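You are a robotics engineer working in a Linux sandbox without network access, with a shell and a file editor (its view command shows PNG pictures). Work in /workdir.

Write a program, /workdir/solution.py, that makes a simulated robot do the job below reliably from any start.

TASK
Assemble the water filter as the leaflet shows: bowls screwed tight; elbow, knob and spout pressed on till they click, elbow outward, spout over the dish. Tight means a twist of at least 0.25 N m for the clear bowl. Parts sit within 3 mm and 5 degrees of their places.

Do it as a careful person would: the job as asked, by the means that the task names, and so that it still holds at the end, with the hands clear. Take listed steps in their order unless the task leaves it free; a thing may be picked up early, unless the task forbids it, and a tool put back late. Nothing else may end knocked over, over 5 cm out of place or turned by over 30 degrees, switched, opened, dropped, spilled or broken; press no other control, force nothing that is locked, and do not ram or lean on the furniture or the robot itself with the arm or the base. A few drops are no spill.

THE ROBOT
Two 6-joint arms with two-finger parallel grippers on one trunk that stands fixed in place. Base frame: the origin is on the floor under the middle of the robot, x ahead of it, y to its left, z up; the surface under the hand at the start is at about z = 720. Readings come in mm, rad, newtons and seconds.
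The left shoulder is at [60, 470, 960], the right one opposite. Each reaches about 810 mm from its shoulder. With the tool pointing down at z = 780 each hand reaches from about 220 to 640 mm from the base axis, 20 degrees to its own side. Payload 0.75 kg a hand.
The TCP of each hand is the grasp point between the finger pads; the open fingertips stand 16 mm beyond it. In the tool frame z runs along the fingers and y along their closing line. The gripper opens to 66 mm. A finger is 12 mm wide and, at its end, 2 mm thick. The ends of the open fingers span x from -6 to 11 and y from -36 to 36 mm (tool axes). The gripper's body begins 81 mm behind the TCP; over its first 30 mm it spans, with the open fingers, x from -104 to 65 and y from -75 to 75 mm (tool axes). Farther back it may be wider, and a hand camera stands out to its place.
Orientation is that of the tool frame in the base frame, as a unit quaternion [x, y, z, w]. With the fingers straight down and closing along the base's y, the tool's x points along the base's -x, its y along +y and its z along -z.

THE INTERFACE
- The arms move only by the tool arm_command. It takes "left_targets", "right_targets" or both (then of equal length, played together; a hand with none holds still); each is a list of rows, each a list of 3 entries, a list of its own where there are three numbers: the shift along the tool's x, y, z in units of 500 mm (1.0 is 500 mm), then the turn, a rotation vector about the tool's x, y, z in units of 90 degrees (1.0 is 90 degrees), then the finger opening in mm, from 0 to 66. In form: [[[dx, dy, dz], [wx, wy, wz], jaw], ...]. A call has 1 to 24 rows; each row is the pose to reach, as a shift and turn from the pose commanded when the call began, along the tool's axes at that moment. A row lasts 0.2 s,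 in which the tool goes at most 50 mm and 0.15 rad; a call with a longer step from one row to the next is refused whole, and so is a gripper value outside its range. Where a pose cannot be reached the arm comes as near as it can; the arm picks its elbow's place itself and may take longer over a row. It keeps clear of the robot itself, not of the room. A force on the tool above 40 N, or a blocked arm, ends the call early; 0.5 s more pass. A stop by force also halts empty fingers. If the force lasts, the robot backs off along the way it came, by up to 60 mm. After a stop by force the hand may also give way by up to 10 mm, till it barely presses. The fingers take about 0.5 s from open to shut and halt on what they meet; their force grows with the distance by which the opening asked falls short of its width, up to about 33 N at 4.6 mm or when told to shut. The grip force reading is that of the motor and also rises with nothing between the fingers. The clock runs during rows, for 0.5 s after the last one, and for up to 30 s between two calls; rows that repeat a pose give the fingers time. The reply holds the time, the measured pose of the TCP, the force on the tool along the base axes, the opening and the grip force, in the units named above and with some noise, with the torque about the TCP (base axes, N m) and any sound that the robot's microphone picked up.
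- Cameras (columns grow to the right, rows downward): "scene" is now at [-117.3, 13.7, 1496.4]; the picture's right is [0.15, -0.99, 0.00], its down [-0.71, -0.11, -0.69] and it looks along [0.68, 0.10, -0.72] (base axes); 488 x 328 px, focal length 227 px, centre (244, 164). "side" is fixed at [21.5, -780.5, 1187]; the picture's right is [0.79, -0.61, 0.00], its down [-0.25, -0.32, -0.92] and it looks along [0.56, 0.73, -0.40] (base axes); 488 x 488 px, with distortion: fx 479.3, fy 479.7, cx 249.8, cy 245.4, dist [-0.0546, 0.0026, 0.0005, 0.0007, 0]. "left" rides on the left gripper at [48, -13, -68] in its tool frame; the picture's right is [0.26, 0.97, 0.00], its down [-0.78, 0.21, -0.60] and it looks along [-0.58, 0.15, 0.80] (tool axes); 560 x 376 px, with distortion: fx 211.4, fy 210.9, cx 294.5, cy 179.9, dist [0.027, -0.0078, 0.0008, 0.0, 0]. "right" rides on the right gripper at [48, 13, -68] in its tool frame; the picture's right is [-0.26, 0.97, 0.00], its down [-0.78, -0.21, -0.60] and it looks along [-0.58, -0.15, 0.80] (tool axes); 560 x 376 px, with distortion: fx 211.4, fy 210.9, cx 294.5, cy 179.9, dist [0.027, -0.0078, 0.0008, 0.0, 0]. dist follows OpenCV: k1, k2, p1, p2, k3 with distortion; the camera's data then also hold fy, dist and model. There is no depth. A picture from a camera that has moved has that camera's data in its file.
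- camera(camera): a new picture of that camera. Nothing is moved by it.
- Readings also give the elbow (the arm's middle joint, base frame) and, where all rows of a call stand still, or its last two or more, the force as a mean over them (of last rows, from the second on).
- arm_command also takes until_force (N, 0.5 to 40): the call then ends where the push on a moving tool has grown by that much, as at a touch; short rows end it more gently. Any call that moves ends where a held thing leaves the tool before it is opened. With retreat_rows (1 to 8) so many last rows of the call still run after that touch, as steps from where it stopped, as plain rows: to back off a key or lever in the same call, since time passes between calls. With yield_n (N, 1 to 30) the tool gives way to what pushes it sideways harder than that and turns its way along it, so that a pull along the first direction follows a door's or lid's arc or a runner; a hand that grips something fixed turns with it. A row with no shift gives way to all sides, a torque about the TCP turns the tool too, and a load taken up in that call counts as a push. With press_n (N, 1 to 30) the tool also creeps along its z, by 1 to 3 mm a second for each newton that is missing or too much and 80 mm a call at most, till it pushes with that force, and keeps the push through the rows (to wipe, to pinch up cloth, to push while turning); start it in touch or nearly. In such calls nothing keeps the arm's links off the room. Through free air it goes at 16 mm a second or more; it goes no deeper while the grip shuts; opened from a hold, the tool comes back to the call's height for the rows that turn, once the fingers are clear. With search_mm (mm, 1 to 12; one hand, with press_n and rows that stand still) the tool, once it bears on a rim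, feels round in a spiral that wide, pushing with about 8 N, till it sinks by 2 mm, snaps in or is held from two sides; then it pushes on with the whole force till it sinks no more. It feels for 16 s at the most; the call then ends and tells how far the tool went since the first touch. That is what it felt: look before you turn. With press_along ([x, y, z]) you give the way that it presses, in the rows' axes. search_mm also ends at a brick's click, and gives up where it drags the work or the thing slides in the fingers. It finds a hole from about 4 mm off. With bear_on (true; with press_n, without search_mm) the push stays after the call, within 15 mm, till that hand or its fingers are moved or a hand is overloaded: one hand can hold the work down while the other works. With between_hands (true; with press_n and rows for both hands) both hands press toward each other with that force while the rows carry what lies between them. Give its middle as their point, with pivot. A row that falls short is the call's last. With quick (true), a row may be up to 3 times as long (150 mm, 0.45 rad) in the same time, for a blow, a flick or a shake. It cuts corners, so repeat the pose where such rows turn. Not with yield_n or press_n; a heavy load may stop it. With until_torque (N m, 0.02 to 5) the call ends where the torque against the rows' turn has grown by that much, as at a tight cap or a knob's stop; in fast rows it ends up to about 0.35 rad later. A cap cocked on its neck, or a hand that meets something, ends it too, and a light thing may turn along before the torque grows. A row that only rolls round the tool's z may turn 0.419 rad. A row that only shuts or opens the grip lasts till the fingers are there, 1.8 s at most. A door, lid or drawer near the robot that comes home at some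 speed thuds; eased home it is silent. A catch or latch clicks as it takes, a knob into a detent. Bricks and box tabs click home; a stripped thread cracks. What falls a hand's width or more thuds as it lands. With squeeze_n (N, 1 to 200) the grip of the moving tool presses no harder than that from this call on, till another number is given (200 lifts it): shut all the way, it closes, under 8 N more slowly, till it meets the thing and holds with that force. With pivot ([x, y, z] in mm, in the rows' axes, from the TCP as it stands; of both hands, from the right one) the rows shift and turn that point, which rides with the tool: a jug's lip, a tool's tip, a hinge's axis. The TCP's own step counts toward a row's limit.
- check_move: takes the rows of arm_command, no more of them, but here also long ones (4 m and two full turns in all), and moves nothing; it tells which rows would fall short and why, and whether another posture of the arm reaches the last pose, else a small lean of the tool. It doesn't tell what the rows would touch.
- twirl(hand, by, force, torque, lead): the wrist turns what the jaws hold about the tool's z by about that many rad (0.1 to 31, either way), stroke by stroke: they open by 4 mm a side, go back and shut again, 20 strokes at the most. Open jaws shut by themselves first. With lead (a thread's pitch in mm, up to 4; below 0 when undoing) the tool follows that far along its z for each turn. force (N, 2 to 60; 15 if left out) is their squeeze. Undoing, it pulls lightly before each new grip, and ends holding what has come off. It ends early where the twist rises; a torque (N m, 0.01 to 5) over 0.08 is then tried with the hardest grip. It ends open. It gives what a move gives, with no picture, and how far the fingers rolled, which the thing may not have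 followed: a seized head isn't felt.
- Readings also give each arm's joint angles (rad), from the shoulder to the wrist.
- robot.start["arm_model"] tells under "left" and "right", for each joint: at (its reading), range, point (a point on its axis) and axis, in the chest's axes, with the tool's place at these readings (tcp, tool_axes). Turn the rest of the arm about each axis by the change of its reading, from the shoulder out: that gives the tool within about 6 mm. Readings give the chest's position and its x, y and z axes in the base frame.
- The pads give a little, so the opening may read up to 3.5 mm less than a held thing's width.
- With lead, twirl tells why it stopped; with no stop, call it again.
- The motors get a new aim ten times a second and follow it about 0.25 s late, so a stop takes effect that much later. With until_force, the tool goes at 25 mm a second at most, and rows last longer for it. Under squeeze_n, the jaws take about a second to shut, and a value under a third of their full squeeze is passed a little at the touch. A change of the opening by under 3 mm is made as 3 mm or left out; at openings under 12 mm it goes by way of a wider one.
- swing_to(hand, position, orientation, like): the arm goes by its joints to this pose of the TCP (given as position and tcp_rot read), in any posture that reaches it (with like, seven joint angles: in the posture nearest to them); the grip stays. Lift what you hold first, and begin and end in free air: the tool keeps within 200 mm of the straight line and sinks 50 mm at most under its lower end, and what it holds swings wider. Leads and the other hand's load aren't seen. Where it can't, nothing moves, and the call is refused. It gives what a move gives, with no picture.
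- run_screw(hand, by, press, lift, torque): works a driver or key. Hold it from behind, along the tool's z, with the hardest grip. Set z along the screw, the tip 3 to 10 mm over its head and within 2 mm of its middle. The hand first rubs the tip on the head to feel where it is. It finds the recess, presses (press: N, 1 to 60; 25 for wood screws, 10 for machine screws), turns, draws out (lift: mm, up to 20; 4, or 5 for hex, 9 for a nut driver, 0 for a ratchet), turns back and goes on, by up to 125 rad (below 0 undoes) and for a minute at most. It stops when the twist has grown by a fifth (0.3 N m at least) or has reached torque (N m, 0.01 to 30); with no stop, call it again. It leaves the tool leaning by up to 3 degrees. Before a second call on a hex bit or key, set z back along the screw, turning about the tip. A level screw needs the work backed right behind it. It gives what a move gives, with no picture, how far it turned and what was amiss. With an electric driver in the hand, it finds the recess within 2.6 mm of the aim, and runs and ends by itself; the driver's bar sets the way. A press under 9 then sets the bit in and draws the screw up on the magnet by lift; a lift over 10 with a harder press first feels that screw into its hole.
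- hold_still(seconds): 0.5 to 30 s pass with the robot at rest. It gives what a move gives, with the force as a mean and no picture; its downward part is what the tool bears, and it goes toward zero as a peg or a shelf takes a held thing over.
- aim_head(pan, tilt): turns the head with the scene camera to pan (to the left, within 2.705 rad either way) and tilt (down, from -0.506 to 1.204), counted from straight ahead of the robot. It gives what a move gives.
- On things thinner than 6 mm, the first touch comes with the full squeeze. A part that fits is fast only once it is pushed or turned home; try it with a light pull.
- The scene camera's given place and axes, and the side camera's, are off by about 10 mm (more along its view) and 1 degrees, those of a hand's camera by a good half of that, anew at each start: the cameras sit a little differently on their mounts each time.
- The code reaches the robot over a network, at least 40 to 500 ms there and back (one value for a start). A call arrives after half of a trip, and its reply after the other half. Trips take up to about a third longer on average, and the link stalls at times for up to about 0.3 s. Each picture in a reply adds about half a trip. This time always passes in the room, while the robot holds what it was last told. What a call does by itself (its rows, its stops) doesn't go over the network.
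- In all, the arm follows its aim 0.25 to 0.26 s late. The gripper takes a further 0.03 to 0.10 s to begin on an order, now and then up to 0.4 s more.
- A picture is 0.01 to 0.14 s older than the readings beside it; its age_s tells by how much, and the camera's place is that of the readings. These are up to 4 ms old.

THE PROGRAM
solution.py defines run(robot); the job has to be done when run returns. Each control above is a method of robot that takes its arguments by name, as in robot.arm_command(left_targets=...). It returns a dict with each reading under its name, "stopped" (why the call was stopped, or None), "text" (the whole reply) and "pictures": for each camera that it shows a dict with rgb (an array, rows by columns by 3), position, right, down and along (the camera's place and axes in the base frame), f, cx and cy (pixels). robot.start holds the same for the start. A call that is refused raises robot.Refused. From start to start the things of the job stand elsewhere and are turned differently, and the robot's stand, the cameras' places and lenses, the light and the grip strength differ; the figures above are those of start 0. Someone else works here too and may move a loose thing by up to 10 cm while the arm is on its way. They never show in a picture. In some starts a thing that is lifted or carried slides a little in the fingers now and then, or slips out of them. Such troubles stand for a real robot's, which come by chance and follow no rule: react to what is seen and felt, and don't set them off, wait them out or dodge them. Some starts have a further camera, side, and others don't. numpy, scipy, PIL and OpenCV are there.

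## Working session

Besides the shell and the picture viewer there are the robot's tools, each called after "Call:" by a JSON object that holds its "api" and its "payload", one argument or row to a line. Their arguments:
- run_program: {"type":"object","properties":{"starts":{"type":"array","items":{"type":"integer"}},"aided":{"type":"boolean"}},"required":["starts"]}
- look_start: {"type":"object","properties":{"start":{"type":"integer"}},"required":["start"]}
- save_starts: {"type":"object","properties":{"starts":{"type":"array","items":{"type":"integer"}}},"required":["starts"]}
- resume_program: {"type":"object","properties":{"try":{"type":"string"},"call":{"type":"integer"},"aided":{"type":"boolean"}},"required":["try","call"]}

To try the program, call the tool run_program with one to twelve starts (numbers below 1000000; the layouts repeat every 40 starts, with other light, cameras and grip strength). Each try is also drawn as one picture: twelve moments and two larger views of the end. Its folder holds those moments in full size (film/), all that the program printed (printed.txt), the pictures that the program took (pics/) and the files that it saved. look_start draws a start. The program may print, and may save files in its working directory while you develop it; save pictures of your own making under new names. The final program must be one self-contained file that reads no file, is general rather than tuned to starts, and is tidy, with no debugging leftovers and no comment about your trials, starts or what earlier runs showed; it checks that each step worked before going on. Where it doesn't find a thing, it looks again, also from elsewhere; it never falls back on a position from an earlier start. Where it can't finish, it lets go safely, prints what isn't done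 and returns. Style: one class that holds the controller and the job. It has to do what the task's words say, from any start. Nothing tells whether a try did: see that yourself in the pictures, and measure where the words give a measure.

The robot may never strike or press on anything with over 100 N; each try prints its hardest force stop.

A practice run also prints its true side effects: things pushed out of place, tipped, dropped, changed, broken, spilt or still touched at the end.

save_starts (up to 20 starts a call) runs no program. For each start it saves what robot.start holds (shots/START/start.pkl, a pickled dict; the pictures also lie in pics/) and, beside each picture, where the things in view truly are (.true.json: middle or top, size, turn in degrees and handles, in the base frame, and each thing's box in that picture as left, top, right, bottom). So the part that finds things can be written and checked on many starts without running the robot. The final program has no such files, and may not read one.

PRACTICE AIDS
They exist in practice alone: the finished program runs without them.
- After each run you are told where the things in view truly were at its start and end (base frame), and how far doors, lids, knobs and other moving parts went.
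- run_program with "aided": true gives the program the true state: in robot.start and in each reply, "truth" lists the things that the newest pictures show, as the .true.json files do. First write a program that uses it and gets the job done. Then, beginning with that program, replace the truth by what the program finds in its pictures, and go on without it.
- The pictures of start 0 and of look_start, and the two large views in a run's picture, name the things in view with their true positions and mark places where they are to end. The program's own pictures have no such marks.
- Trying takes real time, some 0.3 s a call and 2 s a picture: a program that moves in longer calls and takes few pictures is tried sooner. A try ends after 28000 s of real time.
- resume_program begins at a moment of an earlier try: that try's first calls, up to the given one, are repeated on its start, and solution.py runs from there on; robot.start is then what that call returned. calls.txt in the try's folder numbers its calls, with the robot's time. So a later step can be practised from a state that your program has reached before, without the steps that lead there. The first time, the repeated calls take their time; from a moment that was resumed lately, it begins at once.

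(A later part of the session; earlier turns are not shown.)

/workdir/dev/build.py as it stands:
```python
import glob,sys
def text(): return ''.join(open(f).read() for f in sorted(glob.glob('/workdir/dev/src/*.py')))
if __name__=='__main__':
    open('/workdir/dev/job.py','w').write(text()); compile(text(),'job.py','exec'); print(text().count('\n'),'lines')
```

```bash
cd /workdir && ls dev dev/src tmp | head -120 && wc -l dev/src/*.py && python3 dev/build.py && cat solution.py
```

```text
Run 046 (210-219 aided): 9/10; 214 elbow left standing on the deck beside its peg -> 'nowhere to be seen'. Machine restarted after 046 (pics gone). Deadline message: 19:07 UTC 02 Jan
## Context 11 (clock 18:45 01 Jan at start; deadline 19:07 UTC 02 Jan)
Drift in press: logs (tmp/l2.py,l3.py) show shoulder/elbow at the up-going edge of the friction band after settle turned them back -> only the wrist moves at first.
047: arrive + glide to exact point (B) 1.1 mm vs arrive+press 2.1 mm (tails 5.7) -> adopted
dev:
__pycache__
ba.py
build.py
calib_base.py
calib_finger.py
calib_kin.py
final.py
harness.py
idshow.py
job.py
kin.py
lagfit.py
lib.py
models.py
ov.py
pics.py
servo.py
sheet.py
show.py
src
src_052
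src_054
src_055
vis.py
zoom.py

dev/src:
a_geo.py
b_vis.py
c_models.py
d_robot.py
e_find.py
f_plan.py
g_handle.py

tmp:
__pycache__
a.png
a.py
b.png
b1.py
b2.py
basefits.pkl
c.png
c2.py
c3.py
c4.py
cl.py
cov.py
crops.py
drop_stub.py
e1.py
e10a.py
e10b.py
e10c.py
e10d.py
e10e.py
e10f.py
e12a.py
e12b.py
e12c.py
e12d.py
e2.py
e3.py
e4.py
e5.py
e7a.py
e7b.py
e7c.py
e7d.py
e80.py
e81.py
e9a.py
e9b.py
e9c.py
e9d.py
ed.py
exp_spout.py
f1.py
f2.py
f3.py
fin.py
final.py
found40.pkl
found43.pkl
found44.pkl
found49.pkl
found50.pkl
found55.pkl
found58.pkl
found59.pkl
found61.pkl
found69.pkl
found71.pkl
found78.pkl
g1.py
g2.py
h1.py
h10.py
h11.py
h12.py
h13.py
h14.py
h15.py
h16.py
h17.py
h2.py
h5.py
h6.py
h7.py
h8.py
h9.pkl
h9.py
held.pkl
i1.py
job_052.py
k1.py
l1.py
l2.py
   162 dev/src/a_geo.py
   343 dev/src/b_vis.py
   248 dev/src/c_models.py
   334 dev/src/d_robot.py
    99 dev/src/e_find.py
   321 dev/src/f_plan.py
   550 dev/src/g_handle.py
  2057 total
2057 lines
import sys; sys.path.insert(0,'/workdir/dev')
from harness import *
@guarded
def run(robot): whole(Dev(robot))
```

```bash
cd /workdir && cat dev/src/d_robot.py
```

```text
class Trouble(Exception):
    """A step did not work out."""


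class OutOfReach(Trouble):
    """The arm came only as near as it could."""


class Blocked(Trouble):
    """The hand or its load met something unforeseen."""


class FilterAssembly:
    """The controller of the two arms and the job that they do."""

    def __init__(self, robot):
        self.robot, self.reply = robot, robot.start
        self.arms = [self.new_arm(name, side) for name, side in SIDES.items()]
        self.tables, self.sightings, self.base, self.things, self.unseen = {}, [], None, [], []
        self.table = self.last_arm = None
        self.random = np.random.default_rng(0)

    def new_arm(self, name, side):
        arm = NS(name=name, side=side, root=np.array([60, 470 * side, 960.0]), errors=np.zeros(15), jaw=66.0, load=None,
                 home=np.array([0.15 * side, -0.25, 1.95, 0, 1.35, 0]), adrift=True, trend=np.zeros(6),
                 lag=LAG.copy(), lag_info=np.tile(np.diag([1, 10, 4, 100.0]), (6, 1, 1)))
        arm.mount = arm.given_mount = inv(self.read_pose(arm)) @ camera_pose(self.reply['pictures'][name])
        arm.aim = self.joints(arm)
        return arm

    # ------------------------------------------------------------ where the arms are

    def reading(self, arm, name):
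        return np.array(self.reply[f'{arm.name}_{name}'], float)

    def read_pose(self, arm):
        return twist(np.r_[self.reading(arm, 'position'), Rotation.from_quat(self.reading(arm, 'tcp_rot')).as_rotvec()])

    def joints(self, arm):
        """The joint readings, from the tool's pose, which is read more finely than they are."""
        return joints_for(arm.root, self.read_pose(arm))

    def tool(self, arm, q=None, errors=None):
        """Where the tool truly is at these joint readings, or now."""
        q, errors = self.joints(arm) if q is None else q, arm.errors if errors is None else errors
        return links(arm.root + errors[:3], q + errors[3:9])[-1] @ twist(errors[9:])

    def solve(self, arm, T):
        """The joint readings that truly give the tool poses T."""
        return joints_for(arm.root + arm.errors[:3], T @ inv(twist(arm.errors[9:]))) - arm.errors[3:9]

    # ------------------------------------------------------------ moving

    def swing(self, arm, q):
        """Goes to q through free air and thereby learns the commanded pose anew."""
        aim = q + dot(arm.lag, lag_terms(q, 0))
        T = links(arm.root, aim)[-1]
        with suppress(self.robot.Refused):
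            self.reply = self.robot.swing_to(hand=arm.name, position=T[:3, 3].tolist(),
                                             orientation=Rotation.from_matrix(T[:3, :3]).as_quat().tolist())
            arm.aim, arm.adrift = aim, False

    def bearing(self, arm):
        """Where each joint stands in its band of friction, from -1 to 1."""
        if arm.adrift:
            return arm.trend
        q = self.joints(arm)
        middle, top = (dot(arm.lag, lag_terms(q, trend)) for trend in (0, 1))
        return np.clip((arm.aim - q - middle) / np.maximum(top - middle, 1e-3), -1, 1)

    def send(self, arm, aims, may_stop=False, **options):
        """Commands these joint angles, one row each. Tells why the arm stopped, if it was meant to feel its way."""
        self.last_arm = arm
        T = links(arm.root, np.r_[[arm.aim], aims])[-1]
        steps = untwist(inv(T[:-1]) @ T[1:])
        parts = np.maximum(norm(steps[:, :3]) / 48, norm(steps[:, 3:]) / 0.14).astype(int) + 1
        aims = np.concatenate([np.linspace(a, b, n + 1)[1:] for a, b, n in zip([arm.aim, *aims], aims, parts)])
        for first in range(0, len(aims), 24):
            batch = aims[first:first + 24]
            steps = untwist(inv(links(arm.root, arm.aim)[-1]) @ links(arm.root, batch)[-1])
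            rows = [[(step[:3] / 500).tolist(), (step[3:] / (np.pi / 2)).tolist(), float(arm.jaw)] for step in steps]
            self.reply = self.robot.arm_command(**{arm.name + '_targets': rows}, **options)
            arm.aim = batch[-1]
            self.listen(arm)
            if 'out of reach' in self.reply['text']:
                arm.aim, arm.adrift = self.joints(arm), True
                self.swing(arm, arm.aim)
                raise OutOfReach('the arm cannot go there')
            if self.reply['stopped']:
                arm.aim, arm.adrift = self.joints(arm), True
                if 'left the tool' in self.reply['stopped']:
                    raise Trouble('the load has slipped out of the fingers')
                if not (may_stop or options):
                    raise Blocked(self.reply['stopped'])
                return self.reply['stopped']
        return None

    def listen(self, arm):
        """A click tells that the part in this hand is fast, and a pop that the part nearest to it has come off again."""
        heard = self.reply['text'].partition('heard:')[2]
        if arm.load and arm.load.thing.name in PRESS_FITS and ('snap' in heard or 'click' in heard):
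            arm.load.thing.fast = True
        pressed_on = [thing for thing in self.things if thing.fast and thing.name in PRESS_FITS]
        if pressed_on and heard.rfind('pop') > max(heard.rfind('snap'), heard.rfind('click')):
            min(pressed_on, key=lambda thing: norm((thing.pose - self.tool(arm))[:2, 3])).fast = False

    def follow(self, arm, path, pace=40.0, afresh=False, **options):
        """Follows a fine path of joint readings, easing in and out and making up for sag and friction.

        Afresh, the aims come from the model of the lag alone; else they go on from the last aim.
        """
        path = np.r_[[self.joints(arm)], path]
        T = links(arm.root, path)[-1]
        steps = untwist(inv(T[:-1]) @ T[1:])
        effort = np.max([norm(steps[:, :3]) / pace, norm(steps[:, 3:]) / 0.11, np.abs(np.diff(path, axis=0)).max(1) / 0.13], 0)
        effort = np.r_[0, np.cumsum(effort + 1e-9)]
        count = int(effort[-1] + 3) if effort[-1] > 0.5 else 1
        speed = np.minimum(3, np.minimum(np.arange(count + 1), count + 1 - np.arange(count + 1)))
        rows = np.stack([np.interp(np.cumsum(speed) / speed.sum() * effort[-1], effort, q) for q in path.T], 1)
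        trends = [self.bearing(arm)]
        for step in np.diff(rows, axis=0):
            trends.append(np.clip(trends[-1] + step / 0.002, -1, 1))
        terms, arm.trend = lag_terms(rows, np.array(trends)), trends[-1]
        aims = rows + dot(arm.lag, terms)
        fade = np.minimum(np.arange(count)[:, None] / 3, 1) if afresh else 0
        stopped = self.send(arm, aims[1:] + (arm.aim - aims[0]) * (1 - fade), **options)
        if afresh and count > 4 and not (stopped or arm.adrift):
            arm.lag_info += terms[-1][:, :, None] * terms[-1][:, None]
            gain = np.linalg.solve(arm.lag_info, terms[-1][..., None])[..., 0]
            arm.lag += gain * np.clip(rows[-1] - self.joints(arm), -0.01, 0.01)[:, None]
        return stopped

    def glide(self, arm, goal, pace=15.0, **options):
        """Moves the tool straight to a pose."""
        return self.follow(arm, self.line(arm, self.tool(arm), goal), pace, **options)

    def settle(self, arm, goal, point, axis, across=0.6):
        """Brings a point that rides with the tool to its place at the goal, most exactly across the axis.

        The big joints stick and slip, above all when they turn back, so small errors are left to the wrist.
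        """
        weights = np.r_[np.diag([3.0, 3, 0.7]) @ frame(np.zeros(3), axis, axis[[1, 2, 0]] + 0.1)[:3, :3].T @ np.eye(3, 6),
                        50 * np.eye(3, 6, 3)]

        def error(q):
            T = self.tool(arm, q)
            return np.concatenate([carry(goal, point) - carry(T, point), untwist(goal @ inv(T))[..., 3:]], -1)

        for attempt in range(6):
            q = self.joints(arm)
            miss, wanted = error(q), self.solve(arm, goal) - q
            free = np.abs(wanted) > np.where(wanted * self.bearing(arm) > 0, [4, 3, 6, 0, 0, 0], [8, 6, 12, 0, 0, 0]) * 1e-3
            there = norm(cross(miss[:3], axis)) < across * (1 + attempt / 5) and not free[:3].any()
            if there or norm(self.reading(arm, 'wrist_force')) > 14:
                break
            J = weights @ (miss - error(q + 1e-4 * np.eye(6))).T * 1e4 * free
            self.follow(arm, [q + 0.85 * np.linalg.solve(J.T @ J + 400 * np.eye(6), J.T @ weights @ miss)])
        self.note('settled', attempt, error(self.joints(arm)) * [1, 1, 1, 57, 57, 57])

    def arrive(self, arm, goal, point, way, across=0.6):
        """Comes to a pose along a way, stopping short at first so that no joint has to turn back."""
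        self.glide(arm, shift(-3.5 * way) @ goal, 8)
        self.settle(arm, goal, point, way, across)

    def relax(self, arm):
        """Aims at where the arm is, so that it stops pushing."""
        q = self.joints(arm)
        self.send(arm, np.tile(q + dot(arm.lag, lag_terms(q, 0)), (2, 1)))

    def press(self, arm, force, rows, aside=np.zeros(3), **options):
        """Pushes straight down with this force, moving aside meanwhile."""
        aims = joints_for(arm.root, shift(np.linspace(0 * aside, aside, rows)) @ links(arm.root, arm.aim)[-1])
        self.send(arm, aims, press_n=force, press_along=(-self.tool(arm)[2, :3]).tolist(), **options)
        arm.adrift = True

    def push_till_click(self, arm):
        """Pushes the load straight down, ever harder, till it is fast.

        Each joint's aim leads by what that joint gives, so that no sideways force builds up.
        """
        start, top, lead = arm.aim, self.tool(arm)[2, 3], -GIVE * leverage(self.joints(arm), arm.load.pose[:3, 3])
        for force in (10, 18, 24, 29, 33, 35):
            if arm.load.thing.fast or self.tool(arm)[2, 3] < top - 14:
                break
            more = np.clip(force - self.reading(arm, 'wrist_force')[2], 2, 10)
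            if self.send(arm, arm.aim + np.minimum(np.arange(1, 6) / 3, 1)[:, None] * more * lead, may_stop=True):
                return
            self.note('push', force, self.reading(arm, 'wrist_force'), self.tool(arm)[:3, 3], arm.load.thing.fast)
        self.send(arm, np.linspace(arm.aim, start, 4)[1:])

    def twist_felt(self, arm):
        """The torque against a clockwise turn about the vertical."""
        return self.reading(arm, 'moment')[2]

    def line(self, arm, start, goal):
        """The joint readings along a straight way of the tool."""
        step = untwist(inv(start) @ goal)
        count = int(max(norm(step[:3]) / 6, norm(step[3:]) / 0.04)) + 1
        return self.solve(arm, start @ twist(np.linspace(0, 1, count + 1)[1:, None] * step))

    def set_jaw(self, arm, opening, rows=1, **options):
        arm.jaw = opening
        self.send(arm, np.tile(arm.aim, (rows, 1)), **options)

    # ------------------------------------------------------------ looking

    def look(self, camera):
        """A new view from a hand or, with None, from the head."""
        name = camera.name if camera else 'scene'
        picture = self.robot.camera(camera=name)['pictures'][name]
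        if name not in self.tables:
            self.tables[name] = table_colour(picture['rgb'])
        view = make_view(picture, self.tables[name])
        if camera:
            view.arm, view.width = camera, self.reading(camera, 'width')
            view.q = joints_for(camera.root, view.pose @ inv(camera.given_mount))
            view.tool = self.tool(camera, view.q)
            view.pose = view.tool @ camera.mount
            mask_fingers(view, camera.mount, view.width)
        return view

    def look_from(self, arm, q):
        """A view from this posture, or from as near to it as the arm comes."""
        with suppress(OutOfReach):
            self.travel(arm, q)
        return self.look(arm)

    def calibrate_mount(self, arm):
        """Finds the camera's true place on the hand from the outlines of the fingers."""
        views = []
        for opening in (20, 42, 66):
            self.set_jaw(arm, opening, 3)
            views.append(self.look(arm))
            views[-1].free[:], views[-1].pose = 1, np.eye(4)
        forms, known, results = [finger_shape(view.width) for view in views], belief((5, 5, 10), 0.7), []
        for depth in (0, -14, 14):
            error = np.r_[0, 0, depth, 0, 0, 0.0]
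            for reach in (45, 40, 30, 20, 14, 10, 6, 4, 3, 2):
                T, info, pull, hits = inv(arm.mount @ twist(error)), known, -known @ error, []
                for view, form in zip(views, forms):
                    edges = find_edges(view, form, T, reach)
                    miss, J = misses(view, edges, T)
                    slope = J[:, :3] @ T[:3, :3].T
                    J = -np.c_[slope, cross(carry(T, edges.points), slope)]
                    weighted = J.T * edges.weight / ((1 + (2 * miss / reach) ** 2) * (0.7 + 0.15 * reach)) ** 2
                    info, pull = info + weighted @ J, pull + weighted @ miss
                    hits += list((edges.weight > 0) & (np.abs(miss) < 1))
                error += np.linalg.solve(info, pull)
            results.append((np.mean(hits), error))
        share, error = max(results, key=lambda result: result[0])
        self.note('mount', arm.name, share, error * [1, 1, 1, 100, 100, 100])
        if share > 0.6:
            arm.mount = arm.mount @ twist(error)
        return share > 0.6

    def sight_base(self, view, result):
        """Adds a sighting of the base and refits the errors of both arms and the base's place to all."""
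        spread = 3 * np.linalg.inv(result.info + belief(50, 10)) + np.linalg.inv(belief(0.5, 0.12))
        self.sightings.append((view.arm.side, view.q, inv(view.arm.mount @ inv(view.pose) @ result.pose),
                               np.linalg.cholesky(np.linalg.inv(spread)).T))
        sides, q, seen, weights = map(np.array, zip(*self.sightings))

        def residuals(x):
            base, out = shift([x[0], x[1], TABLE]) @ spin(2, x[2]), np.zeros((len(q), 6))
            for arm, errors in zip(self.arms, x[3:].reshape(2, -1)):
                own = sides == arm.side
                if own.any():
                    out[own] = untwist(seen[own] @ inv(self.tool(arm, q[own], errors)) @ base)
            return dot(weights, out[:, None])

        x = np.r_[self.base[:2, 3], yaw_of(self.base), self.arms[0].errors, self.arms[1].errors]
        known = np.diag(np.r_[0, 0, 0, ERROR_SPREAD ** -2, ERROR_SPREAD ** -2])
        for scale in (100, 5, 3):
            miss = residuals(x)
            J = np.stack([1e4 * (residuals(x + 1e-4 * e) - miss).ravel() for e in np.eye(len(x))], 1)
            weighted = J.T * np.repeat(1 / (1 + dot(miss, miss) / scale ** 2), 6)
            x = x - np.linalg.solve(weighted @ J + known, weighted @ miss.ravel() + known @ x)
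        self.base = shift([x[0], x[1], TABLE]) @ spin(2, x[2])
        self.arms[0].errors, self.arms[1].errors = x[3:].reshape(2, -1)

    def spot_base(self, views):
        """Roughly where the base is."""
        for _, pose in best_of(match(chart(views), BASE, UPRIGHT, np.radians(np.arange(-30, 31, 3)), 1), 1):
            return pose
        raise Trouble('the base is nowhere to be seen')

    def calibrate_arm(self, arm):
        """Looks at the base from many postures, to learn how the arm's readings err."""
        targets = carry(self.base, block(0, np.arange(-90, 91, 10) + 40 * arm.side, DECK))
        good, tour = 0, self.viewpoints(arm, targets, 14)[::-1]
        while tour and good < 10:
            view = self.look_from(arm, tour.pop(int(np.argmin(norm(tour - self.joints(arm)))) if good else -1))
            if good < 3:
                starts = [self.base @ shift([x, y, 0]) for x, y in zip(*mesh((0, -30, 30) if not good else 0, (0, -24, 24, -48, 48)))]
                result = max((fit([view], BASE.form, T, belief(15, 4), (24, 16, 10, 6, 4)) for T in starts), key=lambda r: r.count)
                result = fit([view], BASE.form, result.pose, belief(50, 10), (4, 3, 2))
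            else:
                result = fit([view], BASE.form, self.base, belief(15, 4), (14, 8, 5, 3, 2))
            self.note('view', arm.name, result.share, result.count, untwist(inv(self.base) @ result.pose) * [1, 1, 1, 57, 57, 57])
            if result.share > 0.65 and result.count > 120:
                self.sight_base(view, result)
                good += 1
        if good < 5:
            raise Trouble(f'the {arm.name} camera does not make out the base')
        self.note('errors', arm.name, arm.errors * np.repeat([1, 57, 57, 1, 57], 3), self.base[:3, 3])

    def overview(self, arm, vary=0.0):
        """Views of this arm's half of the table from high above, from varied places if asked."""
        views, arm.jaw = [], 66.0
        for x, y, z, heading, tilt in LOOKOUTS:
            change = vary * self.random.uniform((-0.04, -0.06, 0, 0, -0.1, -0.5), (0.04, 0, 0, 0, 0.1, 0.5))
            views.append(self.look_from(arm, self.solve(arm, pointing([x, y * arm.side, z], heading * arm.side, tilt)) + change))
        return views

    def calibrate(self):
        """Learns how the hands and their cameras truly lie. Returns views of the whole table."""
        self.sightings = []
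        for arm in self.arms:
            self.swing(arm, arm.home)
        self.base = self.spot_base([self.look(None)])
        self.unseen = [(UNSEEN, self.base)]
        views = []
        for arm in self.arms:
            self.calibrate_mount(arm)
            self.calibrate_arm(arm)
            views += self.overview(arm)
        for view in views:
            view.pose = self.tool(view.arm, view.q) @ view.arm.mount
        return views

    def note(self, *words, **extra):
        pass
```

```bash
cd /workdir && sed -n 1,290p dev/src/g_handle.py
```

```text
    # ------------------------------------------------------------ taking and putting

    def screens(self, thing):
        """The shapes that may hide a thing, or the base, from a camera."""
        near = [(other.kind.form, other.pose) for other in self.things
                if other is not thing and other.pose is not None and other.name != 'ring']
        return near + ([(BASE.form, self.base)] if thing else [])

    def refit(self, views, thing, guess, mm, degrees, reaches):
        """Fits a resting thing that may be off by mm sideways and upward, and by degrees of tilt and yaw."""
        known = belief(np.repeat(mm, (2, 1)), np.repeat(degrees, (2, 1)), inv(guess) @ shift(guess[:3, 3]))
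        return fit(views, thing.kind.form, guess, known, reaches, self.screens(thing))

    def grip(self, move):
        """Looks at a thing from ever closer and grips it."""
        arm, thing, hold = move.arm, move.thing, move.grip
        arm.jaw, thing.in_doubt = opening_for(move.width), True
        height, tilt = dict(spout=(1.3, 1), elbow=(1.5, 4), ring=(4, 4)).get(thing.name, (1.5, 1.5))
        self.travel(arm, self.solve(arm, thing.pose @ hold @ shift(-STAND_OFF * Z)))
        for back, slide, reaches in ((25, 10, (14, 8, 5, 3, 2)), (0, 3, (6, 3, 2))):
            view = self.look(arm)
            result = self.refit([view], thing, thing.pose, (slide if thing.seat is None else 1.5, height), (tilt, slide), reaches)
            self.note('close', thing.name, result.share, result.count, untwist(inv(thing.pose) @ result.pose) * [1, 1, 1, 57, 57, 57], view=view, fits=[result])
            if result.share < thing.kind.clarity:
                raise Trouble(f'the {thing.name} is not where it was')
            thing.pose = result.pose
            if back:
                self.glide(arm, thing.pose @ hold @ shift(-back * Z))
        goal = thing.pose @ hold
        too_low = max(TABLE + 1 - carry(goal, hand_balls(arm.side, arm.jaw)[:, :3])[:, 2].min(), 0)
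        goal[2, 3] += too_low
        try:
            self.arrive(arm, goal, 8 * Z, goal[:3, 2], 0.9)
        except OutOfReach:
            if norm((self.tool(arm) - goal)[:3, 3]) > move.width / 3:
                raise
        if too_low > 2:
            self.press(arm, 1, 4)
        self.set_jaw(arm, 0, squeeze_n=200)
        self.note('gripped', self.reading(arm, 'width'), self.reading(arm, 'grasp_force'))
        if not max(move.width - 7, 1.5) < self.reading(arm, 'width') < move.width + 1.8:
            raise Trouble(f'the fingers missed the {thing.name}')
        pose = inv(self.tool(arm)) @ thing.pose
        pose[1, 3] -= carry(pose @ hold, PAD)[1]
        arm.load = NS(thing=thing, pose=pose, width=move.width, origin=self.tool(arm), floor=bottom(thing.kind.room, thing.pose))

    def check_load(self, arm):
        """Sees how the load sits between the pads, where it may have slid or swung."""
        load, view = arm.load, self.look(arm)
        if not max(load.width - 7, 1.5) < view.width < load.width + 4:
            raise Trouble(f'the {load.thing.name} has slipped')
        guess, pads, kind = view.tool @ load.pose, inv(load.pose) @ shift(PAD), load.thing.kind
        if load.thing.name == 'spout' and load.thing.seat is not None:
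            yaws = np.radians(np.arange(-14, 15, 2))[:, None]
            result = fit_arc([view], kind, guess @ spin(2, yaws), 0.5 * np.abs(yaws))
            load.seen = result.merit > 0.5
        else:
            known = belief((2, 0.4, 2), (2, 3, 1.5), pads) if load.thing.name == 'spout' else belief((3, 0.4, 3), (1.5, 5, 1.5), pads)
            results = [fit([view], kind.form, guess, known, reaches) for reaches in ((4, 3, 2), (16, 9, 5, 3, 2))]
            result, enough = max(results, key=lambda result: result.count), min(kind.clarity, 0.4)
            if result.share < enough and load.thing.name not in ('spout', 'ring'):
                result = fit([view], kind.form, guess, belief((10, 0.4, 10), (1.5, 20, 1.5), pads), (30, 22, 16, 9, 5, 3, 2))
            elif load.thing.name == 'elbow':
                result = fit([view], kind.form, result.pose, known, (4, 3, 2))
            load.seen = result.share > enough
        self.note('held', load.thing.name, result.share, result.count, untwist(inv(guess) @ result.pose) * [1, 1, 1, 57, 57, 57], self.reading(arm, 'width'), view=view, fits=[result])
        if load.seen:
            load.pose = inv(view.tool) @ result.pose
        load.thing.pose = view.tool @ load.pose
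        return view

    def check_swing(self, arm):
        """Sees from the other hand how the spout has swung between the pads, since their own camera looks along that swing.

        Tells whether to go on: not if the spout is missing from a clear view, unless new grips have not helped.
        """
        load, view = arm.load, self.look(self.arms[arm.side > 0])
        guess, hinge = self.tool(arm) @ load.pose, inv(load.pose) @ shift(PAD) @ spin(0, np.pi / 2)
        swings, (yaws, slides) = np.radians(np.arange(-44, 45, 2))[:, None], mesh(np.radians(np.arange(-15, 16, 3)), range(-10, 11, 2))
        starts = guess @ hinge @ spin(2, swings) @ inv(hinge) @ spin(2, yaws) @ shift(np.outer(slides, Z))
        doubts = 0.2 * np.abs(swings) + 0.15 * np.abs(yaws) + np.abs(slides) / 300
        result = fit_arc([view], load.thing.kind, starts, doubts, self.screens(load.thing))
        swing = untwist(inv(guess @ hinge) @ result.pose @ hinge)[5]
        self.note('swing', result.merit, result.share, np.degrees(swing), untwist(inv(guess) @ result.pose) * [1, 1, 1, 57, 57, 57], view=view, fits=[result], extra=dict(guess=guess, hinge=hinge))
        seen = result.merit > 0.65
        if seen:
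            load.pose = load.pose @ hinge @ spin(2, swing) @ inv(hinge)
        return seen or visibility(view, carry(guess, load.thing.kind.room.balls[:, :3])) < 0.7 or len(load.thing.tried) > 4

    def watch(self, arm):
        """Brings the other hand to where it sees what this one holds."""
        other, tool = self.arms[arm.side > 0], self.tool(arm)
        other.jaw, arm.load.thing.pose = 66.0, tool @ arm.load.pose
        target = carry(arm.load.thing.pose, [20, 0, 60])
        tour = self.viewpoints(other, target[None], 12, (190, 380), 1.3)
        if tour:
            sights = target - (self.tool(other, np.array(tour)) @ other.mount)[:, :3, 3]
            with suppress(OutOfReach):
                self.travel(other, tour[np.argmax(norm(cross(sights, cross(tool[:3, 1], Z))) / dot(sights, sights))])
        if not self.check_swing(arm):
            raise Trouble('the spout does not show where it should in the fingers')

    def track_base(self, *views):
        """Follows the base, which slides under a light push, and all that sits on it. Returns its pose as the views have it."""
        result = fit(views, BASE.form, self.base, belief((4, 4, 2), (0.4, 0.4, 0.8)), (10, 6, 3, 2), self.screens(None))
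        in_sight = sum(len(edges.points) for edges in result.edges)
        if len(views) == 1 and (in_sight < 25 or in_sight < 90 and 0.25 < result.share < 0.7):
            self.note('weak base', in_sight, result.share)
            return self.base
        if result.share < 0.7:
            starts = [*self.base @ shift(circle(16, 0, 6))] + ([self.spot_base(views)] if len(views) > 1 else [])
            results = [fit(views, BASE.form, start, belief((15, 15, 2), (0.4, 0.4, 4)), (24, 16, 10, 6, 3, 2), self.screens(None)) for start in starts]
            result = max([result] + [other for other in results if other.count > 35], key=lambda result: result.merit)
        self.note('base', result.share, result.count, untwist(inv(self.base) @ result.pose) * [1, 1, 1, 57, 57, 57], view=views[0], fits=[result])
        if result.share < 0.5:
            raise Trouble('the base is not where it was')
        before, self.base = self.base, shift([*result.pose[:2, 3], TABLE]) @ spin(2, yaw_of(result.pose))
        for thing in self.things:
            if thing.seat is not None:
                thing.pose = self.base @ inv(before) @ thing.pose
        return result.pose

    def hover(self, move):
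        """Brings the load over where it is to go, and returns the tool pose that would put it there."""
        arm, kind, to_seat = move.arm, move.thing.kind, move.stopover is None
        place, stands_spout = self.base @ move.seat if to_seat else move.stopover, to_seat and move.thing.name == 'spout'
        if kind.symmetric or stands_spout:
            place = frame(place[:3, 3], place[:3, 2], (move.put @ arm.load.pose)[:3, 0])
        seat, above = inv(self.base) @ place, shift((kind.rise if to_seat else LIFT) * Z)
        self.travel(arm, self.solve(arm, above @ place @ inv(arm.load.pose)))
        if stands_spout:
            self.watch(arm)
        view = self.check_load(arm)
        goal = (self.track_base(view) @ seat if to_seat else place) @ inv(arm.load.pose)
        if stands_spout:
            mouth, leans = shift(arm.load.pose[:3, 3]), np.radians([0, 4, -4, 8, -8])
            goals = goal @ mouth @ spin(1, leans) @ inv(mouth)
            costs = self.pose_costs(arm, goals, move.width, kind.rise, self.obstacles([move.thing])) + 40 * np.abs(leans)
            if costs.min() > 14:
                raise Trouble('the spout has swung too far in the fingers')
            goal = goals[costs.argmin()]
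        self.glide(arm, above @ goal)
        return goal

    def back_off(self, arm, way):
        self.glide(arm, shift(way) @ self.tool(arm))
        self.swing(arm, self.joints(arm))

    def release(self, arm):
        load, arm.load = arm.load, None
        load.thing.pose = self.tool(arm) @ load.pose
        self.set_jaw(arm, opening_for(load.width))
        self.back_off(arm, -STAND_OFF * self.tool(arm)[:3, 2])

    def set_down(self, arm, goal):
        """Lowers the load till it bears, and lets go."""
        self.arrive(arm, shift(8 * Z) @ goal, arm.load.pose[:3, 3], -Z, 2)
        self.press(arm, 4, 7)
        self.release(arm)

    def feel_peg(self, arm, goal):
        """Sets the spout's rim on top of its peg, which tells how far it is from the camera. Returns the goal, set right."""
        load, seat, aside = arm.load, goal @ arm.load.pose, unit(goal[:3, 1] * [1, 1, 0])
        aside *= np.copysign(6.5, aside @ self.base[:3, :3] @ (X - Y))
        self.arrive(arm, shift(aside + 22 * Z) @ goal, load.pose[:3, 3], -Z, 1.2)
        self.press(arm, 3, 9)
        tool = self.tool(arm)
        sight, error = unit((tool @ (load.pose - arm.mount))[:3, 3]), PEG_TOP - DECK - (tool @ load.pose - seat)[2, 3]
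        self.note('felt', error, sight, (tool @ load.pose - seat)[:3, 3] - aside, self.reading(arm, 'wrist_force'))
        if error < 11:
            way = 16 * sight[2] * sight + Z
            load.pose, error = inv(tool) @ shift(error * way / way[2]) @ tool @ load.pose, 0
        self.back_off(arm, (9 + error) * Z)
        return seat @ inv(load.pose)

    def lower_in(self, move):
        """Lowers the load into its seat or onto its peg, feeling round for it if it stops on the rim."""
        arm, kind, spout = move.arm, move.thing.kind, move.thing.name == 'spout'
        entered = kind.drop + max(kind.mouth / 2, 4)

        def offset():
            self.note('lowered', move.thing.name, untwist(inv(seat) @ self.tool(arm) @ arm.load.pose) * [1, 1, 1, 57, 57, 57], self.reading(arm, 'wrist_force'), self.reply['stopped'])
            return (self.tool(arm) @ arm.load.pose - seat)[:3, 3]

        for _ in range(3):
            goal = self.hover(move)
            seat = goal @ arm.load.pose
            if spout:
                goal = self.feel_peg(arm, goal)
            self.arrive(arm, shift((kind.mouth + (4 if spout else 7)) * Z) @ goal, arm.load.pose[:3, 3], -Z)
            self.glide(arm, shift((kind.mouth - 3) * Z - offset()) @ self.tool(arm), 4)
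            self.press(arm, 4, 9 if spout else 6)
            for _ in range(1 + spout):
                if entered - 2 * spout < offset()[2] < kind.mouth + 14:
                    self.press(arm, 4, 7, search_mm=4)
            upright = not spout or self.check_swing(arm) and (self.tool(arm) @ arm.load.pose)[2, 2] > 0.97
            if upright and offset()[2] < entered and norm(offset()[:2]) < 10:
                return
            self.back_off(arm, (kind.rise - offset()[2]) * Z)
        raise Blocked(f'the {move.thing.name} does not go into its seat')

    def shove(self, things):
        """Pushes one of these parts out of a place where no hand can take it."""
        for thing in things:
            thing.in_doubt = True
        for shove in filter(None, map(self.plan_shove, things)):
            arm, start, way = shove.arm, shove.start, shove.way
            self.note('shove', shove.thing.name, arm.name, shove.cost, start[:3, 3], way)
            arm.jaw = opening_for(0)
            self.travel(arm, self.solve(arm, start @ shift(-STAND_OFF * Z)))
            self.arrive(arm, start, TIP, start[:3, 2], 2)
            self.glide(arm, shift(way) @ start, 8, until_force=12)
            shove.thing.pose = shift(way) @ shove.thing.pose
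            self.back_off(arm, -10 * unit(way) - STAND_OFF * start[:3, 2])
            return
        raise Trouble(f'no hand can bring the {things[0].name} to its seat')

    # ------------------------------------------------------------ the joints of the filter

    def hook_ring(self, move):
        """Hooks the ring's far side over the neck, draws it snug, levels it and lets it fall."""
        arm, goal = move.arm, self.hover(move)
        centre = (goal @ arm.load.pose)[:3, 3]
        held = unit((carry(goal, PAD) - centre) * [1, 1, 0])
        far = frame(centre - 25 * held, Z, held)
        stages = [far @ shift([-slack, 0, NECK_TOP - DECK + height]) @ spin(1, -tilt) @ inv(far) @ goal
                  for tilt, height, slack in ((HOOK, 5, 2.5), (HOOK, -4.5, 2.5), (HOOK, -4.5, -3), (0.62 * HOOK, -4.3, -4))]
        self.arrive(arm, stages[0], arm.load.pose[:3, 3], -Z)
        for stage in stages[1:]:
            self.glide(arm, stage, 3)
            self.note('hook', untwist(inv(far) @ self.tool(arm) @ inv(goal) @ far) * [1, 1, 1, 57, 57, 57] - [0, 0, NECK_TOP - DECK, 0, 0, 0], self.reading(arm, 'wrist_force'))
        self.relax(arm)
        arm.load = None
        self.set_jaw(arm, 16)
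        self.work_loose(arm)
        self.back_off(arm, 20 * Z)

    def work_loose(self, arm):
        """Raises the fingers off a ring. If one is pinched between ring and neck, the hand stays behind and is rocked till it is free."""
        start = self.tool(arm)
        for attempt in range(7):
            self.glide(arm, shift(20 * Z) @ start)
            self.note('raised', (self.tool(arm) - start)[:3, 3], self.reading(arm, 'wrist_force'))
            if self.tool(arm)[2, 3] > start[2, 3] + 12 and self.reading(arm, 'wrist_force')[2] > -4 - attempt / 3:
                return
            poses = links(arm.root, arm.aim)[-1] @ shift(TIP) @ spin(1, 0.25 * np.sin(np.linspace(0, 2 * np.pi, 17)[1:])) @ shift(-TIP)
            self.send(arm, joints_for(arm.root, poses))
            self.note('rocked', (self.tool(arm) - start)[:3, 3], self.reading(arm, 'wrist_force'))
            self.relax(arm)
        raise Trouble('a finger is caught in the ring')

    def wipe_ring(self, ring, pose):
        """Wipes the high side of a cocked ring off the neck's rim with the shut fingertips.

        If the ring has slid away, its low side is pushed up to the neck instead.
        """
        out = unit(-pose[:3, 2] * [1, 1, 0])
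        low = (pose[:3, 3] - ring.pose[:3, 3] - 25 * out) * [1, 1, 0]
        start, way = 25.5 * out + (NECK_TOP - DECK + 8) * Z, 6 * out
        if norm(low) > 30.5:
            start, way = low + 6 * unit(low) + 9 * Z, 26 * unit(low) - low
        spot = frame(ring.pose[:3, 3] + start, Z, way)
        lean, aside, roll = np.radians(mesh((-10, 0, 10, 20, 30), (-30, -15, 0, 15, 30), (0, 180)))
        poses = spot @ spin(0, aside) @ pointing(np.zeros(3), 0, lean, roll) @ shift(-TIP)
        arm, tool = self.best_pose(poses, 3 * np.abs(aside) + 6 * np.abs(lean - 0.1), 0, ring)
        arm.jaw, base = 0.0, self.base
        self.travel(arm, self.solve(arm, shift(30 * Z) @ tool))
        self.arrive(arm, self.track_base(self.look(arm)) @ inv(base) @ tool, TIP, -Z)
        self.press(arm, 3, 4)
        self.note('wipe', carry(inv(spot) @ self.tool(arm), TIP), self.reading(arm, 'wrist_force'))
        self.press(arm, 3, 8, aside=way)
        self.note('wipe', carry(inv(spot) @ self.tool(arm), TIP), self.reading(arm, 'wrist_force'))
        self.back_off(arm, LIFT * Z + 4 * unit(start * [1, 1, 0]))

    def press_home(self, thing):
        """Takes a part that stands on its peg, turns it toward its place and, once there, presses it on."""
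        move = self.plan_turn(thing)
        self.note('turn', move.arm.name, move.cost, np.degrees(move.yaws[[0, -1]]), np.degrees(angle((thing.pose @ move.grip)[:3, 2], -Z)), move.arrives)
        self.grip(move)
        arm, load = move.arm, move.arm.load
        load.origin, as_gripped, eased = None, load.pose, shift((thing.pose[2, 3] - TABLE - DECK + 3) * Z)
        if not (thing.pressed and abs(move.yaws[0]) < 0.06):
            yaws = spin(2, np.linspace(*move.yaws[[0, -1]], 5 * len(move.yaws)))
            self.follow(arm, self.solve(arm, eased @ self.base @ thing.seat @ yaws @ inv(load.pose)), 10)
            for look in range(3 * move.arrives):
                load.pose = as_gripped
                seat = self.track_base(self.check_load(arm)) @ thing.seat @ yaws[-1]
                if look and abs(yaw_of(inv(seat) @ thing.pose)) < np.radians(1.5):
                    break
```

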